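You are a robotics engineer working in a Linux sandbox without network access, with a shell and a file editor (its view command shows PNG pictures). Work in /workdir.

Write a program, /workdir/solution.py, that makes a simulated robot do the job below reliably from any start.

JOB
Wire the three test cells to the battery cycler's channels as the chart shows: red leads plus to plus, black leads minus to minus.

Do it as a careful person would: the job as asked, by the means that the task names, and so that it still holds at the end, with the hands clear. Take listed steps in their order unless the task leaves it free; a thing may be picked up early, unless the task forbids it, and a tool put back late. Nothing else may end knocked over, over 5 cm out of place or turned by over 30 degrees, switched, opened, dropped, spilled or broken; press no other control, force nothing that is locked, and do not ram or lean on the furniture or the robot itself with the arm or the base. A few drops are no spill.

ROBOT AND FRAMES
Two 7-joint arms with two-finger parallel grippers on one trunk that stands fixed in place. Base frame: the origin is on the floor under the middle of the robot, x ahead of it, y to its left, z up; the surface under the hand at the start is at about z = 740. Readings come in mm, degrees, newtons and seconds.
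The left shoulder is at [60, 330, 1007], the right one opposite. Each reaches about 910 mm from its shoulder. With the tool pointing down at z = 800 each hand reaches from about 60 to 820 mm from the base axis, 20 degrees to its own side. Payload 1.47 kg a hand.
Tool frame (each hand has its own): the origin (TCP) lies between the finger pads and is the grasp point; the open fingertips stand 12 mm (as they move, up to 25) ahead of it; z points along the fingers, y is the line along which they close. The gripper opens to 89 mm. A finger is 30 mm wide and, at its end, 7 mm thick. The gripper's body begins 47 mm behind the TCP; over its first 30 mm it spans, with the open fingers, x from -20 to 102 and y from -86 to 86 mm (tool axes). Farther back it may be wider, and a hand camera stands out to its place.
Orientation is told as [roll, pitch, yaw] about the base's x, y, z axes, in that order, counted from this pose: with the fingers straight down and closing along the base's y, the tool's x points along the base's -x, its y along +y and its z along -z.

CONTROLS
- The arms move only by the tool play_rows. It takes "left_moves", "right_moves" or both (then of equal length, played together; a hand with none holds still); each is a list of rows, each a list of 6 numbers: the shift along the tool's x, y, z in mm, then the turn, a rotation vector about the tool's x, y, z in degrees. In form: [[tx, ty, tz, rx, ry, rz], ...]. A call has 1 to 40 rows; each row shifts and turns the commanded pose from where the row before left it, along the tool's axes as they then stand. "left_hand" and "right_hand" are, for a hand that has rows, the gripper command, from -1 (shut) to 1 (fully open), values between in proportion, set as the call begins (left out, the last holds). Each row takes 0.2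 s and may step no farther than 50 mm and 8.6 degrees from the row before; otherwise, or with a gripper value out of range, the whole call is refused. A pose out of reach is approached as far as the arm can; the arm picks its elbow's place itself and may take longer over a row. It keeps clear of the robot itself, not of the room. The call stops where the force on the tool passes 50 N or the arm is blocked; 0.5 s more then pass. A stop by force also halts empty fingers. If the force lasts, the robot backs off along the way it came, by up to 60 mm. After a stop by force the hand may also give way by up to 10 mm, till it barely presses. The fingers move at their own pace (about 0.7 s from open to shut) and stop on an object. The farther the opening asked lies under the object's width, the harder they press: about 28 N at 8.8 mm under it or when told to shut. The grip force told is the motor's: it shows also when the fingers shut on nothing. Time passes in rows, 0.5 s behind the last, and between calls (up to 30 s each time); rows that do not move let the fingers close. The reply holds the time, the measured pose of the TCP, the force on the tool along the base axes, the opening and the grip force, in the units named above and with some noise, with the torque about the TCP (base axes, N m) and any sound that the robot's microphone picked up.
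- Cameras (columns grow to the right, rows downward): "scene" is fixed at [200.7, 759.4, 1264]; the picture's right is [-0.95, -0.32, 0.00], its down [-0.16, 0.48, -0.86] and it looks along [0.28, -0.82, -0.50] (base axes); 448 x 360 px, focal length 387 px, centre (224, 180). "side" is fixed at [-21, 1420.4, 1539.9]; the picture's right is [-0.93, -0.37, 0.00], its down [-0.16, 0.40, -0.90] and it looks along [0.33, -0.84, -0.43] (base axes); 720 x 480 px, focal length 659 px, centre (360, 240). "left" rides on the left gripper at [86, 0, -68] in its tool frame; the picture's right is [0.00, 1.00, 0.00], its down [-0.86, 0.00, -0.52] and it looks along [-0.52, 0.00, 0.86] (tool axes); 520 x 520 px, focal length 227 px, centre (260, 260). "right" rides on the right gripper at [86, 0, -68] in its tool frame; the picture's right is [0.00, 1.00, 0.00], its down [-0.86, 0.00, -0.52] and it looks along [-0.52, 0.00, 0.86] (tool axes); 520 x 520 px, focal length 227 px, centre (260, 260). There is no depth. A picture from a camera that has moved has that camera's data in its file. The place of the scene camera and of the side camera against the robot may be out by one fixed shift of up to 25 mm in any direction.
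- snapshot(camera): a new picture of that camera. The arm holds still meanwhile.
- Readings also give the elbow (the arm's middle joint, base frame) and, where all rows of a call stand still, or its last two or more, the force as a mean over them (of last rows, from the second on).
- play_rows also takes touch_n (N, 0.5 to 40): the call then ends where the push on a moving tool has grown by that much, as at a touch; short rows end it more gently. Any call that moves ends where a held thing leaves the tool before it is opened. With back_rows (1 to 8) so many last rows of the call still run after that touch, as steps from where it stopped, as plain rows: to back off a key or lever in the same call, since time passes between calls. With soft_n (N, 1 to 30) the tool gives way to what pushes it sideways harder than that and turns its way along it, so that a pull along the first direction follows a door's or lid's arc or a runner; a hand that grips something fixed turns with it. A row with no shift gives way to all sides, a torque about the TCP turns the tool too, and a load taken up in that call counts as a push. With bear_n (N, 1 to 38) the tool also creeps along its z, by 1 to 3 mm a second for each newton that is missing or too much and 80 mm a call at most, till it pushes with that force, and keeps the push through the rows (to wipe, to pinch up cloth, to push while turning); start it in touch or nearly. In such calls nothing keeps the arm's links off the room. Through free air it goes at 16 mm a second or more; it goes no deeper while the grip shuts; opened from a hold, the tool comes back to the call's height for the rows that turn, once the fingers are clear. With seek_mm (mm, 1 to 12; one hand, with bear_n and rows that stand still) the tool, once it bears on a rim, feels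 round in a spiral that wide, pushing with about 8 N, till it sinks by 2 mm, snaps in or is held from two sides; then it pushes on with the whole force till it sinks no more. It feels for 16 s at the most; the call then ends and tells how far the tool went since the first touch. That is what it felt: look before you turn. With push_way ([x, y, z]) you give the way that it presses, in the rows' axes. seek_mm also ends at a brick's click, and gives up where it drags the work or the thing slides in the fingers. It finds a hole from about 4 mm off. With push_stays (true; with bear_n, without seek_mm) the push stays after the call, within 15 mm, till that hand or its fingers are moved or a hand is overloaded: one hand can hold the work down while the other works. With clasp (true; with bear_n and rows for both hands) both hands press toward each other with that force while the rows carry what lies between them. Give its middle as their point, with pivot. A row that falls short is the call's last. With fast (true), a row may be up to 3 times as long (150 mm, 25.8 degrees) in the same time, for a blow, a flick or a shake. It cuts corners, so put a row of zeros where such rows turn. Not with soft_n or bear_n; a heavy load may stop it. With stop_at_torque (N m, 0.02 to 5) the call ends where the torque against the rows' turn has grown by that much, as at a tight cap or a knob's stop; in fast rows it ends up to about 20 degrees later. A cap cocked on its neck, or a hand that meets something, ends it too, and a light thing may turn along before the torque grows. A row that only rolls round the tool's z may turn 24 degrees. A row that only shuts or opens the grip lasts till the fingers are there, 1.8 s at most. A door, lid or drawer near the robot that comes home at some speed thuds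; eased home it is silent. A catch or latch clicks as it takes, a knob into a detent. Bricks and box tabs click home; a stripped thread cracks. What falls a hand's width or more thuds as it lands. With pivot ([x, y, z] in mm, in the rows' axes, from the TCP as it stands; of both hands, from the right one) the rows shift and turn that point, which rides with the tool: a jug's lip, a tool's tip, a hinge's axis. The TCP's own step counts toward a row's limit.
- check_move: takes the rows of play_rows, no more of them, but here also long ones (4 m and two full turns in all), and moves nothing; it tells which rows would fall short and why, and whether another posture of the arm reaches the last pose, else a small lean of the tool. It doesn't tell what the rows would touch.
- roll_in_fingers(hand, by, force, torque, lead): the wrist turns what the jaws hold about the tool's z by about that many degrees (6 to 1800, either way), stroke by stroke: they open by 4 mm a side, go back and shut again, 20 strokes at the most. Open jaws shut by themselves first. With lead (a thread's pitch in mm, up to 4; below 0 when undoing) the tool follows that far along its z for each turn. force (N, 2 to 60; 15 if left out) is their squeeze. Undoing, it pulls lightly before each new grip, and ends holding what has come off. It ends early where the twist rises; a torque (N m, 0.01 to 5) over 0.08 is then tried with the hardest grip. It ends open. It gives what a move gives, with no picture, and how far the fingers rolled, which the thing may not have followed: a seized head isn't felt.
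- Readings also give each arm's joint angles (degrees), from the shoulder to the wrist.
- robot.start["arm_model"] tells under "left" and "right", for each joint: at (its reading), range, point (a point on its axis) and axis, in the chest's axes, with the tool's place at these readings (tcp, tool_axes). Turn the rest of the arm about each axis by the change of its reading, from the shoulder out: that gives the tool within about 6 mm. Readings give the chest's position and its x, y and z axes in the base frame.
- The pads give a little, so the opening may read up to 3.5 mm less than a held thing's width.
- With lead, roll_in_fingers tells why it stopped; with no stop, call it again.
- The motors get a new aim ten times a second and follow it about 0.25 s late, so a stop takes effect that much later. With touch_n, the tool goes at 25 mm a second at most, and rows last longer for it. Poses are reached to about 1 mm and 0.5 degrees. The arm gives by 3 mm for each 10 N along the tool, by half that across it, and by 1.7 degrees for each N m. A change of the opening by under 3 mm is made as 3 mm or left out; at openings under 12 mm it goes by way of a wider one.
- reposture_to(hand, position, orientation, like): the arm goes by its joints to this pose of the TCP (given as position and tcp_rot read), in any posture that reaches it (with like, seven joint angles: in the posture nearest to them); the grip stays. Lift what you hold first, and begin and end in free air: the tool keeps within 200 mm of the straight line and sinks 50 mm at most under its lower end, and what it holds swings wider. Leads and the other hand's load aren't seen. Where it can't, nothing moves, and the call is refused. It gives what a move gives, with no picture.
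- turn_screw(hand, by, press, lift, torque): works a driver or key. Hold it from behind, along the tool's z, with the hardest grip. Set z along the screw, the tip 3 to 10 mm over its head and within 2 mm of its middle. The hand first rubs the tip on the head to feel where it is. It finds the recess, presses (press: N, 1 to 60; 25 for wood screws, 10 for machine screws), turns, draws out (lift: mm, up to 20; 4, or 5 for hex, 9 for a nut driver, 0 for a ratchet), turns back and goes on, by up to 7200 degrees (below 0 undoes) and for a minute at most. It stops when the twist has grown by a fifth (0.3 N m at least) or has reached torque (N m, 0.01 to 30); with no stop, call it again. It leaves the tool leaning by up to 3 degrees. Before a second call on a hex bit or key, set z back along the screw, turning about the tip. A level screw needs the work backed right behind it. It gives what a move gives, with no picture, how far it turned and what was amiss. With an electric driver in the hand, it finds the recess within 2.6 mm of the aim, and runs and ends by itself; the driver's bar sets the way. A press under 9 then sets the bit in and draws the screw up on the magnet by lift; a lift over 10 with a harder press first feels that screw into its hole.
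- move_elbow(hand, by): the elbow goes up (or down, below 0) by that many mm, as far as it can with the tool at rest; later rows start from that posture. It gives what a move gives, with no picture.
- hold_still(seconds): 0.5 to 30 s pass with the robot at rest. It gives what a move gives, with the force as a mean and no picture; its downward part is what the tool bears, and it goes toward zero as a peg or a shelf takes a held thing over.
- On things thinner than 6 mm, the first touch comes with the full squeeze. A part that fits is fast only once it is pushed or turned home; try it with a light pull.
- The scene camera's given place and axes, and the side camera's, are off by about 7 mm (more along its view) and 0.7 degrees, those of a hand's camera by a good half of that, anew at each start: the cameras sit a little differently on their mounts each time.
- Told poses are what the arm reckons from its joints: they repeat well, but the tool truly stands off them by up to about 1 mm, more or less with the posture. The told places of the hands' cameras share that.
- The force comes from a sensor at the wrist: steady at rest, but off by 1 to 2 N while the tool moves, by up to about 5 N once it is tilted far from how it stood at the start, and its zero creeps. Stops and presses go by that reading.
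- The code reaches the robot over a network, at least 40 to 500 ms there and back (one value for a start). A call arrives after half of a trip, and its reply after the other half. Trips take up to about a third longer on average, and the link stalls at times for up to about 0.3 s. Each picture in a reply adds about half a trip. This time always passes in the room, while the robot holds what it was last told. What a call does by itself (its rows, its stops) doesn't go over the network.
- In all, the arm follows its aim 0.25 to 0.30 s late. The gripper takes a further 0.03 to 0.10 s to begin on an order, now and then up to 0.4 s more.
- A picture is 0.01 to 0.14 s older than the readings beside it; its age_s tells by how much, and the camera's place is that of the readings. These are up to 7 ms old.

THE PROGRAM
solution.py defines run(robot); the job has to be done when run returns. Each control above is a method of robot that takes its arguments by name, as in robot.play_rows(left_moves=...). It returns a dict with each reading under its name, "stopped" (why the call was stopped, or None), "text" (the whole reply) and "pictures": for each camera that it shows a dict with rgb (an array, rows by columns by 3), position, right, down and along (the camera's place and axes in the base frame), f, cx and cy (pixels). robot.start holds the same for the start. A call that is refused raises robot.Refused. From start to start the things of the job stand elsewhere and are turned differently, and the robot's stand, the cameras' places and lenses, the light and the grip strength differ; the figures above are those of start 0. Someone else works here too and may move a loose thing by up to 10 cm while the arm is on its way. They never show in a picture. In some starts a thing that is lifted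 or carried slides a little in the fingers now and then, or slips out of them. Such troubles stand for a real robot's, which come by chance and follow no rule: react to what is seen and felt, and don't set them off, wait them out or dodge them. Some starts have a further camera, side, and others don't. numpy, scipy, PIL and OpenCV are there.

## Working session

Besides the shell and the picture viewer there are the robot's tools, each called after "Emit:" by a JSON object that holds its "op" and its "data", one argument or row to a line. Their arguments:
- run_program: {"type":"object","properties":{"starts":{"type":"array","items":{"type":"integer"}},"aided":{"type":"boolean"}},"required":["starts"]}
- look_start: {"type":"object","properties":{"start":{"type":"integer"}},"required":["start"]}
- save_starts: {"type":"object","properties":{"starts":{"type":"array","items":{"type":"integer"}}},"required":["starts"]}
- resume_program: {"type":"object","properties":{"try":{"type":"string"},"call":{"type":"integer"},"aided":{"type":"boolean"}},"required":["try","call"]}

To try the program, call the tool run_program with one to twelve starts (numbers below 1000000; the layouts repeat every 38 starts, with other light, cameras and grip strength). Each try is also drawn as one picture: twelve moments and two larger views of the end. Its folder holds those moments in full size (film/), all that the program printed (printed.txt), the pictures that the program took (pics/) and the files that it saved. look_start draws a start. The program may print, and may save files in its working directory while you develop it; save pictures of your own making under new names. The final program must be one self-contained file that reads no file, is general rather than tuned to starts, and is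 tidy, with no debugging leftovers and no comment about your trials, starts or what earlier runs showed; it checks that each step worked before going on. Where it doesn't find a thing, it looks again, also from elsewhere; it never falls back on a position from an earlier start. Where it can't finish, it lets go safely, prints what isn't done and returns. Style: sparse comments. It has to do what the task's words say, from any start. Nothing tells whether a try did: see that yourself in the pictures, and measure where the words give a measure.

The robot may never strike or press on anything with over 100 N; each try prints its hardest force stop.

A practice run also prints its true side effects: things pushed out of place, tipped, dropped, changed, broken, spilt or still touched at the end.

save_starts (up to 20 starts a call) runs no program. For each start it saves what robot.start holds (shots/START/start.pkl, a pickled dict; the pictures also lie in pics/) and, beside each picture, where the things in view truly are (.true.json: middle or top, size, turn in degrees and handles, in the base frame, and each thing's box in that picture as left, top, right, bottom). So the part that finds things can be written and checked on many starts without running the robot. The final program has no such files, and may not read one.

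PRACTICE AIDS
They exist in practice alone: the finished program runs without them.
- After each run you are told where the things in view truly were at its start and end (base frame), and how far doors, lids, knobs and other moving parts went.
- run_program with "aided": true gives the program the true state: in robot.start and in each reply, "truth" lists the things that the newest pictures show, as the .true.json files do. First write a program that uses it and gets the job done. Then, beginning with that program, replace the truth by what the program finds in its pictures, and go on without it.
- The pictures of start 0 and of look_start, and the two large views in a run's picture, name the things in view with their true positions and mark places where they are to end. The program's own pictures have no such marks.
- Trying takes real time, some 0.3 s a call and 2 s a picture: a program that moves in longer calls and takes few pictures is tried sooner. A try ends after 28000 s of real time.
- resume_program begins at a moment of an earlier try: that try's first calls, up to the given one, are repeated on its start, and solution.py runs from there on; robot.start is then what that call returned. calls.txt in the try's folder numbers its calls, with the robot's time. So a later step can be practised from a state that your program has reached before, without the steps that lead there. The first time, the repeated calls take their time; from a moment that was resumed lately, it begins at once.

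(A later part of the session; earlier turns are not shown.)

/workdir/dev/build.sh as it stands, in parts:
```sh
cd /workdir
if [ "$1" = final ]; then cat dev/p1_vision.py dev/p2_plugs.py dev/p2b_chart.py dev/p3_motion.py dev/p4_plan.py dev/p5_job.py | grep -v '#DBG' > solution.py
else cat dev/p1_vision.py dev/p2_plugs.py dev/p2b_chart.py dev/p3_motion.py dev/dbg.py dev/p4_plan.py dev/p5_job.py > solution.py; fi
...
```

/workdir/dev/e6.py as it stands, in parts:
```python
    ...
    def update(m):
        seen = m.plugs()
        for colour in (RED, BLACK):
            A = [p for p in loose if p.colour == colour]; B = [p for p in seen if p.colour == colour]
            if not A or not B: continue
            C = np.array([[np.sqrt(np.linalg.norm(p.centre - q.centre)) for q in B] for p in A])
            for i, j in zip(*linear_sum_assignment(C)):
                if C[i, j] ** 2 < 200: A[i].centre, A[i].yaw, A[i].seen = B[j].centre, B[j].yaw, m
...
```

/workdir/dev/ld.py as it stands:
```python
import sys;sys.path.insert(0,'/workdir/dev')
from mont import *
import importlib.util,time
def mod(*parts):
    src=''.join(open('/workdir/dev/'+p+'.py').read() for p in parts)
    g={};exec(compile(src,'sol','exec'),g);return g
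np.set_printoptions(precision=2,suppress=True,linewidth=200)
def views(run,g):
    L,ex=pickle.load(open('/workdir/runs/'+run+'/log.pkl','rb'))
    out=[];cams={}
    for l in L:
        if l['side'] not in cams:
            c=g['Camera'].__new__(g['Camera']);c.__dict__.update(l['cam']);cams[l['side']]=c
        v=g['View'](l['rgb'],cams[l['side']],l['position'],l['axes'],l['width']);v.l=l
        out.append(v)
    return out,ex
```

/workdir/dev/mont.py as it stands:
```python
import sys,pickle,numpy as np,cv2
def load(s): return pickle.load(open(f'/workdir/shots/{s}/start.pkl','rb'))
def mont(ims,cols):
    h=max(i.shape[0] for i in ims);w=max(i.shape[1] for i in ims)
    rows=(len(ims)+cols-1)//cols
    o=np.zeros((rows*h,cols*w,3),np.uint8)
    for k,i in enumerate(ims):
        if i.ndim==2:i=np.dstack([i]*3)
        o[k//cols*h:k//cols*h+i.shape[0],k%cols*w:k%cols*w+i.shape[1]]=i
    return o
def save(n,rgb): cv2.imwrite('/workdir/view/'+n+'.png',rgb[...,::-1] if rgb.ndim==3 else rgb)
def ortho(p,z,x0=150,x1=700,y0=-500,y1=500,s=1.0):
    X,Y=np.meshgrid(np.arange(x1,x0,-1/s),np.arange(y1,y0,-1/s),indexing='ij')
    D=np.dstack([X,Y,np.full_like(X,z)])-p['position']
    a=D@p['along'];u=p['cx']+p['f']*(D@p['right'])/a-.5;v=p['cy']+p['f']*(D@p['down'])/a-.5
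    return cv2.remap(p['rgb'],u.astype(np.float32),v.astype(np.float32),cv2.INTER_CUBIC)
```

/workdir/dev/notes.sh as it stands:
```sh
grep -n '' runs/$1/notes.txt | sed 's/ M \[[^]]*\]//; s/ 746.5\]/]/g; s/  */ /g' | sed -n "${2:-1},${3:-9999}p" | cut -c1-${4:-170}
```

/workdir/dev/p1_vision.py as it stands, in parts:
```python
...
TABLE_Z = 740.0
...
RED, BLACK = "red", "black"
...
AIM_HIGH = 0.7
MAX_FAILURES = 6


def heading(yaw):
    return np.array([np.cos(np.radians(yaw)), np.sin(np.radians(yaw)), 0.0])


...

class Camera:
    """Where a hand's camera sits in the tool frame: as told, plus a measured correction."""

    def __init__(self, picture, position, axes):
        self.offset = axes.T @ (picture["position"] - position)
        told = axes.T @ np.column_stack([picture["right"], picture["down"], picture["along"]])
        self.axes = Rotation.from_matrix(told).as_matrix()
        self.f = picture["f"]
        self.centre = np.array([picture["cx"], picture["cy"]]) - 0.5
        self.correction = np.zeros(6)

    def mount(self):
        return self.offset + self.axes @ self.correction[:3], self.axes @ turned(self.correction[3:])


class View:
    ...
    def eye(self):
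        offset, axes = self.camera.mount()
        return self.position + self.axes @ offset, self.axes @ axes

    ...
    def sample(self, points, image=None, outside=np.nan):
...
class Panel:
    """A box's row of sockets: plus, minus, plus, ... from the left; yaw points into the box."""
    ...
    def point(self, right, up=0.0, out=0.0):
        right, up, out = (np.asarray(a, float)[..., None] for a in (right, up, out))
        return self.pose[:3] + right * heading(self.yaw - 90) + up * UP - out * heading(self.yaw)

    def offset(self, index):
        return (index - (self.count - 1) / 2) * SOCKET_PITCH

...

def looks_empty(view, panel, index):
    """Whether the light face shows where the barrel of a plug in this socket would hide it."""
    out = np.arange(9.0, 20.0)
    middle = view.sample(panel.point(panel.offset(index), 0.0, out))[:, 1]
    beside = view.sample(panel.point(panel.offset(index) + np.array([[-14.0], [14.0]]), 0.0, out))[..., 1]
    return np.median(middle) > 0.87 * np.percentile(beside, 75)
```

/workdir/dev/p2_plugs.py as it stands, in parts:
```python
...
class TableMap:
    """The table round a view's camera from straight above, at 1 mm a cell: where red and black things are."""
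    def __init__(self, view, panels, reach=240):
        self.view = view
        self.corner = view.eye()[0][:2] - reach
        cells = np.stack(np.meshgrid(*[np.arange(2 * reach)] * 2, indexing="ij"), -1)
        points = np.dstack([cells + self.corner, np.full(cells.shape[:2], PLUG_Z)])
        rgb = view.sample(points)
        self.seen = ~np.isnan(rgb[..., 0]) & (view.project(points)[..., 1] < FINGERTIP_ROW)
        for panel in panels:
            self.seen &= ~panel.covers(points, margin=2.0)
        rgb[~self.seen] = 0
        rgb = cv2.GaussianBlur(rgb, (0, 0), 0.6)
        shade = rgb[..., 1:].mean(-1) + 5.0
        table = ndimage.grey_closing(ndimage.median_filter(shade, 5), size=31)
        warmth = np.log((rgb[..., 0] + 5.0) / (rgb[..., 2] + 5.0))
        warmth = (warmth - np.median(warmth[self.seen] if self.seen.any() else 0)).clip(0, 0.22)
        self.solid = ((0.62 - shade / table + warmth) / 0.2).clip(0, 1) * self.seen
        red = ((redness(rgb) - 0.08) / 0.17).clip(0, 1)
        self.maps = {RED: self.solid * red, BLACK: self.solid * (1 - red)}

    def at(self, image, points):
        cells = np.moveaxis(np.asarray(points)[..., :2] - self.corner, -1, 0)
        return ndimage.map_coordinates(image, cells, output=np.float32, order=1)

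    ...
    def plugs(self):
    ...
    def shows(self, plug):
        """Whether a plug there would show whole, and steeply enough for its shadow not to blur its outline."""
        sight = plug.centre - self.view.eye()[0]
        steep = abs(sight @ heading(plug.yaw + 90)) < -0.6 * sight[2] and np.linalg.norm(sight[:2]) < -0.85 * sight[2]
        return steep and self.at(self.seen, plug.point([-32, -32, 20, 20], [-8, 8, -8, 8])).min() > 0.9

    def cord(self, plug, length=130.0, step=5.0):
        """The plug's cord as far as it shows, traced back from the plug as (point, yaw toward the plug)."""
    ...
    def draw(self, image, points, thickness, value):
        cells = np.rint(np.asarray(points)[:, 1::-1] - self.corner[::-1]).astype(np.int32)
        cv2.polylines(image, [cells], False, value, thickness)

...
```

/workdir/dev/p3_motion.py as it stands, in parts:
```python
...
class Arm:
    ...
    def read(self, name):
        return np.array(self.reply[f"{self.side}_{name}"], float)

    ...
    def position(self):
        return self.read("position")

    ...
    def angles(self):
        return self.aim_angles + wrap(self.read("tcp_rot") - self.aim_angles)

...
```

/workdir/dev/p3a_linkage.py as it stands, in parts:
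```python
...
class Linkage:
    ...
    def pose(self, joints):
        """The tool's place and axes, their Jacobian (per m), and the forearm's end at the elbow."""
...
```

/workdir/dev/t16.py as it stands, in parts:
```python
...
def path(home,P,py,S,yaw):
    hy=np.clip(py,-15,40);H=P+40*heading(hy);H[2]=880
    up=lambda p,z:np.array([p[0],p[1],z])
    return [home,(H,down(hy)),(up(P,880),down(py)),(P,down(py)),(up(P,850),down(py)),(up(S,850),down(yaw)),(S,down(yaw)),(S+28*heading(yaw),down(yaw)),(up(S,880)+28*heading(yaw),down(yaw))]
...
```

```bash
cd /workdir/dev && cat > t13.py <<'EOF'
from ld import *
g=mod('p1_vision','p2_plugs');globals().update(g)
ims=[]
for r in ['014_start%d'%i for i in range(6)]:
    V,ex=views(r,g)
    P=[Panel(n,p) for n,p in zip((4,8,4),ex)]
    k=0
    for i,v in enumerate(V):
        if v.l['tag']!='face_view':continue
        panel=min(P,key=lambda p:np.linalg.norm(p.pose[:2]-v.position[:2]))
        o=[]
        for index in range(panel.count):
            out = np.arange(9.0, 20.0)
            mid = v.sample(panel.point(panel.offset(index)+np.arange(-5,5.1,1)[:,None], 0.0, out))[..., 1]
            beside = v.sample(panel.point(panel.offset(index) + np.array([[-14.0], [14.0]]), 0.0, out))[..., 1]
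            o.append(np.percentile(mid,30)/np.percentile(beside, 75))
        print(r,i,np.array(o))
        R_,O_=np.meshgrid(np.arange(-160,160,.5),np.arange(-15,50,.5))
        k+=1
        if k<=3: ims.append(np.nan_to_num(v.sample(panel.point(R_,0,O_))).astype(np.uint8))
save('a',mont(ims,2))
EOF
python3 t13.py
```

```text
014_start0 51 [0.93 0.97 0.32 0.38]
014_start0 52 [0.34 0.44 1.03 0.66 0.41 0.43 0.47 0.45]
014_start0 53 [0.37 0.43 0.46 0.38]
014_start1 56 [0.92 0.93 0.33 0.34]
014_start1 57 [0.34 0.49 0.97 0.67 0.42 0.4  0.44 0.41]
014_start1 58 [0.35 0.38 0.44 0.36]
014_start2 73 [0.95 0.98 0.37 0.31]
014_start2 74 [0.37 0.44 1.01 0.69 0.44 0.43 0.47 0.44]
014_start2 75 [0.33 0.38 0.43 0.38]
014_start3 47 [0.94 0.39 0.43 0.42]
014_start3 48 [0.38 0.5  0.99 0.62 0.48 0.42 0.35 0.88]
014_start3 49 [0.97 0.96 0.35 0.36]
014_start3 64 [0.95 0.4  0.44 0.43]
014_start3 65 [0.38 0.54 1.02 0.56 0.49 0.44 0.49 0.45]
014_start3 66 [0.96 0.96 0.34 0.35]
014_start3 249 [0.95 0.35 0.43 0.37]
014_start3 250 [0.37 0.53 1.12 0.51 0.49 0.45 0.48 0.39]
014_start3 251 [0.96 0.96 0.35 0.36]
014_start4 68 [0.36 0.49 0.55 0.52]
014_start4 69 [0.33 0.44 1.08 0.66 0.42 0.43 0.47 0.5 ]
014_start4 70 [0.93 0.93 0.36 0.35]
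014_start4 136 [0.92 0.94 0.36 0.34]
014_start4 137 [0.31 0.44 0.99 0.64 0.45 0.43 0.45 0.44]
014_start4 138 [0.39 0.48 0.46 0.41]
014_start5 46 [0.99 1.02 0.33 0.31]
014_start5 47 [0.32 0.46 1.02 0.64 0.41 0.38 0.43 0.41]
014_start5 48 [0.36 0.45 0.44 0.37]
```

View /workdir/view/a.png

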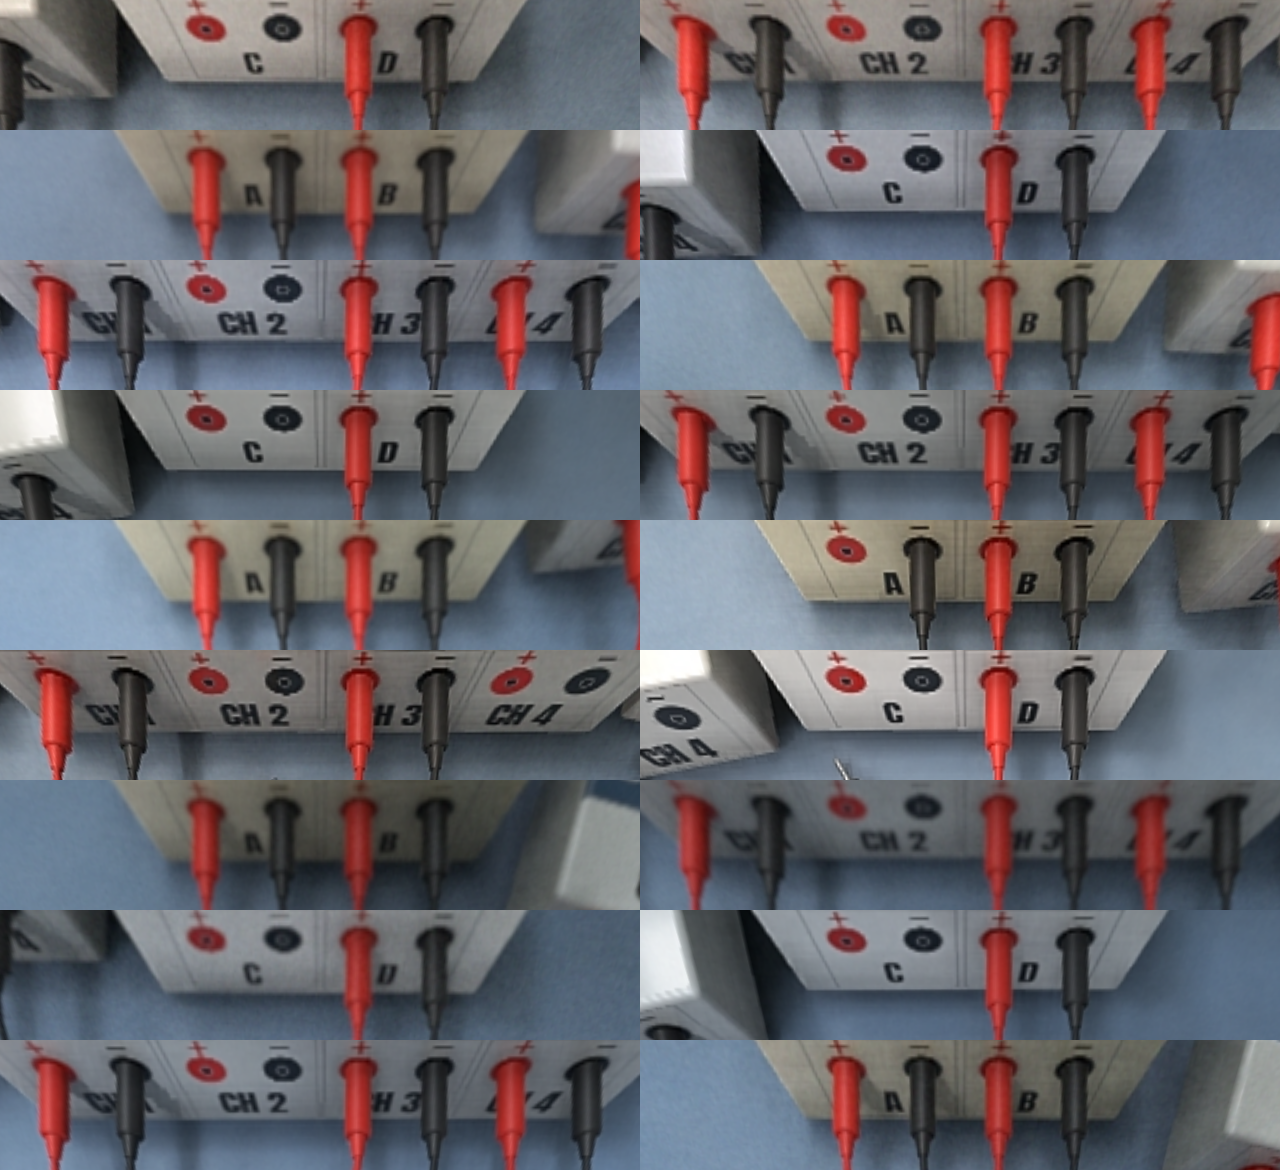

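```bash
cd /workdir/dev && sed -i 's/out = np.arange(9.0, 20.0)/out = np.arange(8.0, 13.0)/; s/percentile(mid,30)/percentile(mid,35)/' t13.py && python3 t13.py | awk '{$1="";print}' | tr '\n' ';' | cut -c1-1800; cat p2b_chart.py; sh notes.sh 2>/dev/null; cd ..; grep -h "SHIFT\|^at.*blocked [1-9]" runs/014_start0/notes.txt runs/014_start1/notes.txt | sed 's/ 746.5\]/]/g; s/  */ /g' | cut -c1-150
```

```text
 51 [0.98 0.95 0.31 0.36]; 52 [0.32 0.37 0.96 0.94 0.41 0.42 0.45 0.38]; 53 [0.37 0.37 0.43 0.36]; 56 [0.98 0.96 0.31 0.33]; 57 [0.32 0.37 0.98 0.98 0.4 0.39 0.41 0.39]; 58 [0.34 0.35 0.43 0.35]; 73 [1.01 0.99 0.37 0.31]; 74 [0.33 0.38 0.96 0.94 0.42 0.41 0.47 0.4 ]; 75 [0.33 0.38 0.41 0.39]; 47 [0.94 0.32 0.42 0.4 ]; 48 [0.38 0.48 0.95 0.97 0.44 0.41 0.98 0.97]; 49 [1. 0.99 0.34 0.34]; 64 [0.95 0.32 0.43 0.41]; 65 [0.4 0.51 0.95 0.97 0.48 0.44 0.5 0.4 ]; 66 [1. 0.96 0.33 0.33]; 249 [0.96 0.32 0.43 0.34]; 250 [0.39 0.54 0.96 0.96 0.45 0.41 0.47 0.37]; 251 [0.99 0.96 0.34 0.35]; 68 [0.35 0.42 0.51 0.5 ]; 69 [0.32 0.43 1.06 0.84 0.41 0.41 0.47 0.39]; 70 [0.98 0.98 0.36 0.33]; 136 [0.99 1. 0.35 0.33]; 137 [0.28 0.35 1. 0.95 0.45 0.4 0.43 0.35]; 138 [0.35 0.38 0.43 0.4 ]; 46 [1. 0.97 0.33 0.31]; 47 [0.3 0.36 0.95 0.94 0.4 0.37 0.41 0.34]; 48 [0.35 0.37 0.43 0.36];


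# ---------------------------------------------------------------- chart

CELLS, CHANNELS = "ABCD", "1234"
GLYPHS = """
.+####.. .####+.. ..+##+.. .#####.. ...+#+.. ..+##+.. ..+##+.. ..+###+.
.+####+. .#####+. .######. .######. ..+###.. .######. .#####+. ..+###+.
.+####+. .##++##. .##++##. .##++##. ..####.. .##++##. .##++##. ..####+.
.+####+. .##.+##. .##..##. .##..##. ...+##.. .##..##. .++.+##. ..#####.
.+####+. .##++##. .##..##. .##..##. ...+##.. .++.+##. ....###. .+#+###.
.##+##+. .#####+. .##..++. .##..##. ...+##.. ....##+. ...+##+. .+#+###.
.##++#+. .#####+. .##..... .##..##. ...+##.. ...+##.. ...+##+. .##.+##.
.##++##. .##++##. .##..... .##..##. ...+##.. ..+##+.. ....+##. .##.+##.
.##++##. .##..##. .##..##. .##..##. ...+##.. ..##+... .++..##. +##+###.
.######. .##..##. .##..##. .##..##. ...+##.. .+##.... +##..##+ +######+
+######+ .##++##. .##++##. .##++##. ...+##.. .##+.... +##++##. +######+
+##++##+ .#####+. .######. .######. ...+##.. .######. .######. ....###.
+#+..+#+ .####+.. ..+##+.. .#####.. ...+##.. .######. ..+##+.. ....+#+.
"""


def glyph_likeness(glyph, name):
    place = (CELLS + CHANNELS).index(name)
    art = [[".+#".index(mark) for mark in line.split()[place]] for line in GLYPHS.strip().splitlines()]
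    return np.corrcoef(glyph.ravel(), np.ravel(art))[0, 1]


def read_glyph(ink, names):
    """The rightmost letter or digit in a strip of ink, or None unless it is plain which it is."""
    labels, _ = ndimage.label(ink > 0.5)
    boxes = [box for box in ndimage.find_objects(labels) if 0.45 < (box[0].stop - box[0].start) / len(ink) < 0.8]
    if not boxes:
        return None
    rows, columns = max(boxes, key=lambda box: box[1].stop)
    height = rows.stop - rows.start
    middle = ((columns.start + columns.stop - 1) / 2, (rows.start + rows.stop - 1) / 2)
    glyph = cv2.getRectSubPix(ink, (round(0.62 * height), height), middle)
    glyph = cv2.resize(glyph, (8, 13), interpolation=cv2.INTER_AREA)
    (second, _), (best, name) = sorted((glyph_likeness(glyph, name), name) for name in names)[-2:]
    return name if best > 0.8 and best - second > 0.02 else None


def read_chart(view, cycler):
    """The chart's wired rows that can be read, as (cell, channel); each row is found by its red line."""
    up, right = np.meshgrid(np.arange(340, -40, -1.0), np.arange(-380, 380, 1.0), indexing="ij")
    foot = np.array([cycler.pose[0] + 200, cycler.pose[1], TABLE_Z])
    slope = np.sin(CHART_LEAN) * heading(0) + np.cos(CHART_LEAN) * UP
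    rgb = view.sample(foot + up[..., None] * slope + right[..., None] * heading(-90), outside=0)
    paper = cv2.morphologyEx(cv2.GaussianBlur(rgb, (0, 0), 1.5), cv2.MORPH_CLOSE, np.ones((25, 25)))
    shade = (rgb + 5) / (paper + 5)
    labels, _ = ndimage.label(ndimage.uniform_filter(shade[..., 0] - shade[..., 1], (1, 3)) > 0.09)
    wiring = []
    for label, (rows, columns) in enumerate(ndimage.find_objects(labels), 1):
        if not (55 < columns.stop - columns.start < 130 and rows.stop - rows.start < 25):
            continue
        y, x = np.nonzero(labels == label)
        slant, half = np.polyfit(x, y, 1)[0], (x.max() - x.min()) / 2
        row = []
        for names, first in ((CELLS, -3.3), (CHANNELS, 2.3)):
            down, along = np.meshgrid(np.arange(-0.35, 0.8, 0.02), first + np.arange(0, 1.6, 0.02), indexing="ij")
            places = [y.mean() + half * (down + slant * along), x.mean() + half * along]
            ink = 1 - ndimage.map_coordinates(shade[..., 1], places, order=1, cval=1.0)
            row.append(read_glyph((ink / max(np.percentile(ink, 97), 0.3)).astype(np.float32), names))
        if all(row):
            wiring.append(tuple(row))
    return wiring
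at black [515.8 -75.3] 9.7 99.1 blocked 35.7 251.4
SHIFT black [515.8 -75.3] 9.7 hold [502. -77.7] 9.7 20.0 True 0.0 goal [ 454.3 -105.2 ] 0.0 18.6
SHIFT black [ 476.7 -111. ] 3.2 hold [ 434.8 -111.7 ] -2.8 14.0 False 0.0 goal [ 379.8 -112.7 ] 0.0 14.3
SHIFT black [ 435. -137.7 ] -26.3 hold [ 397.6 -118.6 ] -26.3 14.0 False 0.0 goal [ 342.7 -121.4 ] 0.0 22.5
SHIFT black [ 382.4 -156.9 ] -52.3 hold [ 356.9 -123.5 ] -55.3 14.0 False 0.0 goal [ 302.4 -116.2 ] 0.0 27.2
SHIFT black [ 322.4 -156.3 ] -77.7 hold [ 312.9 -115.4 ] -77.7 14.0 False 0.0 goal [328.9 -62.7] 0.0 60.8
at black [419.3 149.8] 11.2 80.2 blocked 99.2 0.0
SHIFT black [419.3 149.8] 11.2 hold [435. 152.9] 11.2 20.0 True 0.0 goal [475. 152.9] 0.0 16.1
SHIFT black [ 510.6 -154. ] -47.7 hold [463.3 -99.7] -50.7 14.0 False 0.0 goal [408.5 -95.9] 0.0 28.8
SHIFT black [ 457.3 -148.7 ] -44.3 hold [ 421.2 -111.3 ] -50.3 14.0 False 0.0 goal [ 346.2 -110. ] 0.0 28.3
SHIFT black [ 371.5 -154.3 ] -69.8 hold [ 357.2 -114.8 ] -72.8 14.0 False 0.0 goal [ 302.4 -119.5 ] 0.0 27.1
SHIFT black [ 305.9 -159.3 ] -101.8 hold [ 314.2 -118.1 ] -81.8 24.9 False 0.0 goal [350.6 -76.9] 0.0 73.0
at black [ 356.5 -120.9 ] -80.4 99.3 blocked 60.0 0.0
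SHIFT black [ 356.5 -120.9 ] -80.4 hold [ 354.2 -107.1 ] -80.4 20.0 True 0.0 goal [378.4 -93.1] 68.4 13.0
```

```bash
cd /workdir && python3 - <<'EOF'
import sys;sys.path.insert(0,'/workdir/dev')
from mont import *
S=[]
for r in (0,1): S+=pickle.load(open('/workdir/runs/014_start%d/scenes.pkl'%r,'rb'))
save('m',mont(S,7))
EOF
```

```text
(no output)
```

View /workdir/view/m.png

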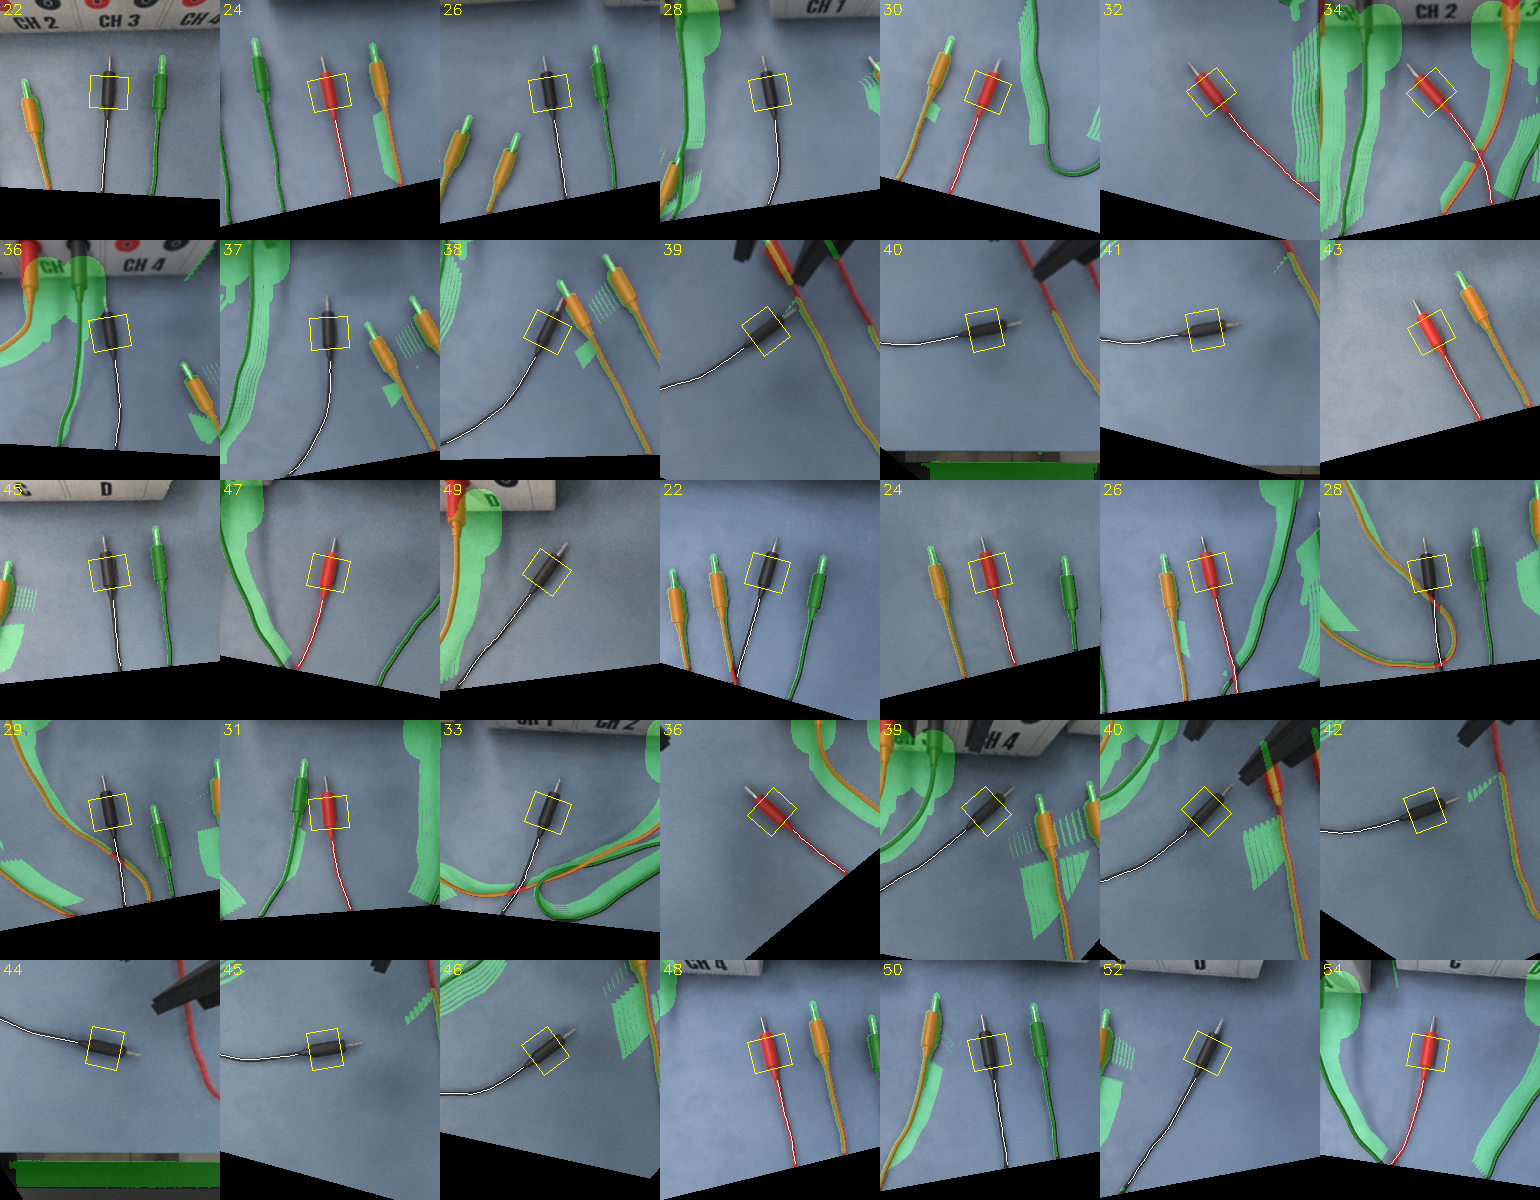

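```bash
cd /workdir/dev && python3 - <<'EOF'
import re
s=open('p1_vision.py').read()
s=s.replace('''MAX_FAILURES = 6
''','''MAX_FAILURES = 6

# The left arm's resting pose; the right arm's is its mirror image, with the same joint angles.
HOME_PLACE, HOME_YAW = np.array([540.0, 400.0, 960.0]), 40.0
HOME_JOINTS = np.array([-86.0, 27.0, 88.0, 114.0, -29.0, 68.0, -127.0])
''')
s=s.replace('''class Camera:''','''def warmth(rgb):
    return np.log((rgb[..., 0] + 5.0) / (rgb[..., 2] + 5.0))


class Camera:''')
s=s[:s.index('def looks_empty')]+'''def looks_empty(view, panel, index):
    """Whether the light face shows where the barrel of a plug in this socket would hide it."""
    middle, beside = (view.sample(panel.point(panel.offset(index) + np.c_[aside], 0.0, np.arange(8, 13)))[..., 1]
                      for aside in (np.arange(-5, 6), [-14, 14]))
    return np.percentile(middle, 35) > 0.76 * np.percentile(beside, 75)


def table_end(view, sign):
    """How far to the left (sign 1) or right (-1) the table top shows; a wall may stand just beyond."""
    xs, ys = np.meshgrid(np.arange(300, 800, 5.0), np.arange(250, 1000, 5.0))
    points = np.dstack([xs, sign * ys, np.full_like(xs, TABLE_Z)])
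    tint = warmth(view.sample(points))
    below = np.linalg.norm((points - view.eye()[0])[..., :2], axis=-1) < 90
    bare = np.abs(tint - np.nanmedian(tint[below])) < 0.12
    return ys[bare.sum(1) >= 12, 0].max(initial=0.0)
'''
open('p1_vision.py','w').write(s)

s=open('p2_plugs.py').read()
s=s.replace('''        warmth = np.log((rgb[..., 0] + 5.0) / (rgb[..., 2] + 5.0))
        warmth = (warmth - np.median(warmth[self.seen] if self.seen.any() else 0)).clip(0, 0.22)
        self.solid = ((0.62 - shade / table + warmth) / 0.2).clip(0, 1) * self.seen
''','''        tint = warmth(rgb)
        tint -= np.median(tint[self.seen] if self.seen.any() else 0)
        self.bare = self.seen & (np.abs(tint) < 0.15)
        self.solid = ((0.62 - shade / table + tint.clip(0, 0.22)) / 0.2).clip(0, 1) * self.seen
''')
s=s.replace('''        """Whether a plug there would show whole, and steeply enough for its shadow not to blur its outline."""
''','''        """Whether a plug there would lie on the table and show whole, too steeply for its shadow to blur its outline."""
''')
s=s.replace('''        return steep and self.at(self.seen, plug.point([-32, -32, 20, 20], [-8, 8, -8, 8])).min() > 0.9
''','''        on_table = self.at(self.bare, plug.point(*np.meshgrid(np.arange(-20, 21, 2), np.arange(-20, 21, 2)))).mean() > 0.3
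        return steep and on_table and self.at(self.seen, plug.point([-32, -32, 20, 20], [-8, 8, -8, 8])).min() > 0.9
''')
open('p2_plugs.py','w').write(s)
EOF
cat > t18.py <<'EOF'
from ld import *
g=mod('p1_vision','p2_plugs');globals().update(g)
res={RED:[],BLACK:[]};bare=[];ims=[]
for r in ['014_start%d'%i for i in (0,1,4,5)]:
    V,ex=views(r,g)
    P=[Panel(n,p) for n,p in zip((4,8,4),ex)]
    for i,v in enumerate(V):
        if v.l['tag']!='hover' or (i>70 and i not in (107,114)):continue
        T=TableMap(v,P)
        sh=T.shows;T.shows=lambda p:True
        for p in T.plugs():
            if np.linalg.norm(p.centre[:2]-v.position[:2])>60: continue
            b=T.at(T.bare, p.point(*np.meshgrid(np.arange(-20, 21, 2), np.arange(-20, 21, 2)))).mean()
            bare.append((round(float(b),2),r[-1],i,round(p.score,2)))
            band=np.zeros(T.solid.shape,np.uint8)
            T.draw(band,[p.point(-27),*[q for q,_ in T.cord(p)]],11,1)
            o=cv2.morphologyEx((T.maps[RED if p.colour==BLACK else BLACK]>0.6).astype(np.uint8),cv2.MORPH_OPEN,np.ones((2,2),np.uint8))
            res[p.colour].append((int((o*band).sum()),r[-1],i))
print(sorted(bare)[:14])
for c in res: print(c,len(res[c]),sorted(x for x in res[c] if x[0]))
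EOF
python3 t18.py
```

```text
[(0.51, '4', 38, np.float64(1.0)), (0.54, '0', 38, np.float64(0.92)), (0.55, '4', 52, np.float64(0.99)), (0.58, '4', 39, np.float64(1.0)), (0.58, '4', 42, np.float64(1.0)), (0.59, '4', 37, np.float64(0.78)), (0.6, '1', 50, np.float64(0.98)), (0.6, '4', 46, np.float64(0.99)), (0.61, '4', 41, np.float64(1.0)), (0.61, '4', 46, np.float64(0.99)), (0.61, '4', 47, np.float64(0.99)), (0.61, '4', 48, np.float64(0.99)), (0.62, '0', 32, np.float64(0.99)), (0.62, '4', 27, np.float64(1.0))]
red 42 [(4, '4', 50), (4, '5', 34), (4, '5', 38), (12, '0', 32), (39, '1', 26), (55, '4', 52), (60, '4', 46), (62, '4', 54), (79, '1', 50), (84, '4', 44), (96, '4', 42), (129, '4', 41), (244, '4', 38), (257, '4', 31), (277, '4', 39), (277, '4', 43), (369, '4', 40), (418, '4', 37)]
black 53 [(50, '1', 22), (108, '1', 33), (111, '1', 29), (183, '1', 28)]
```

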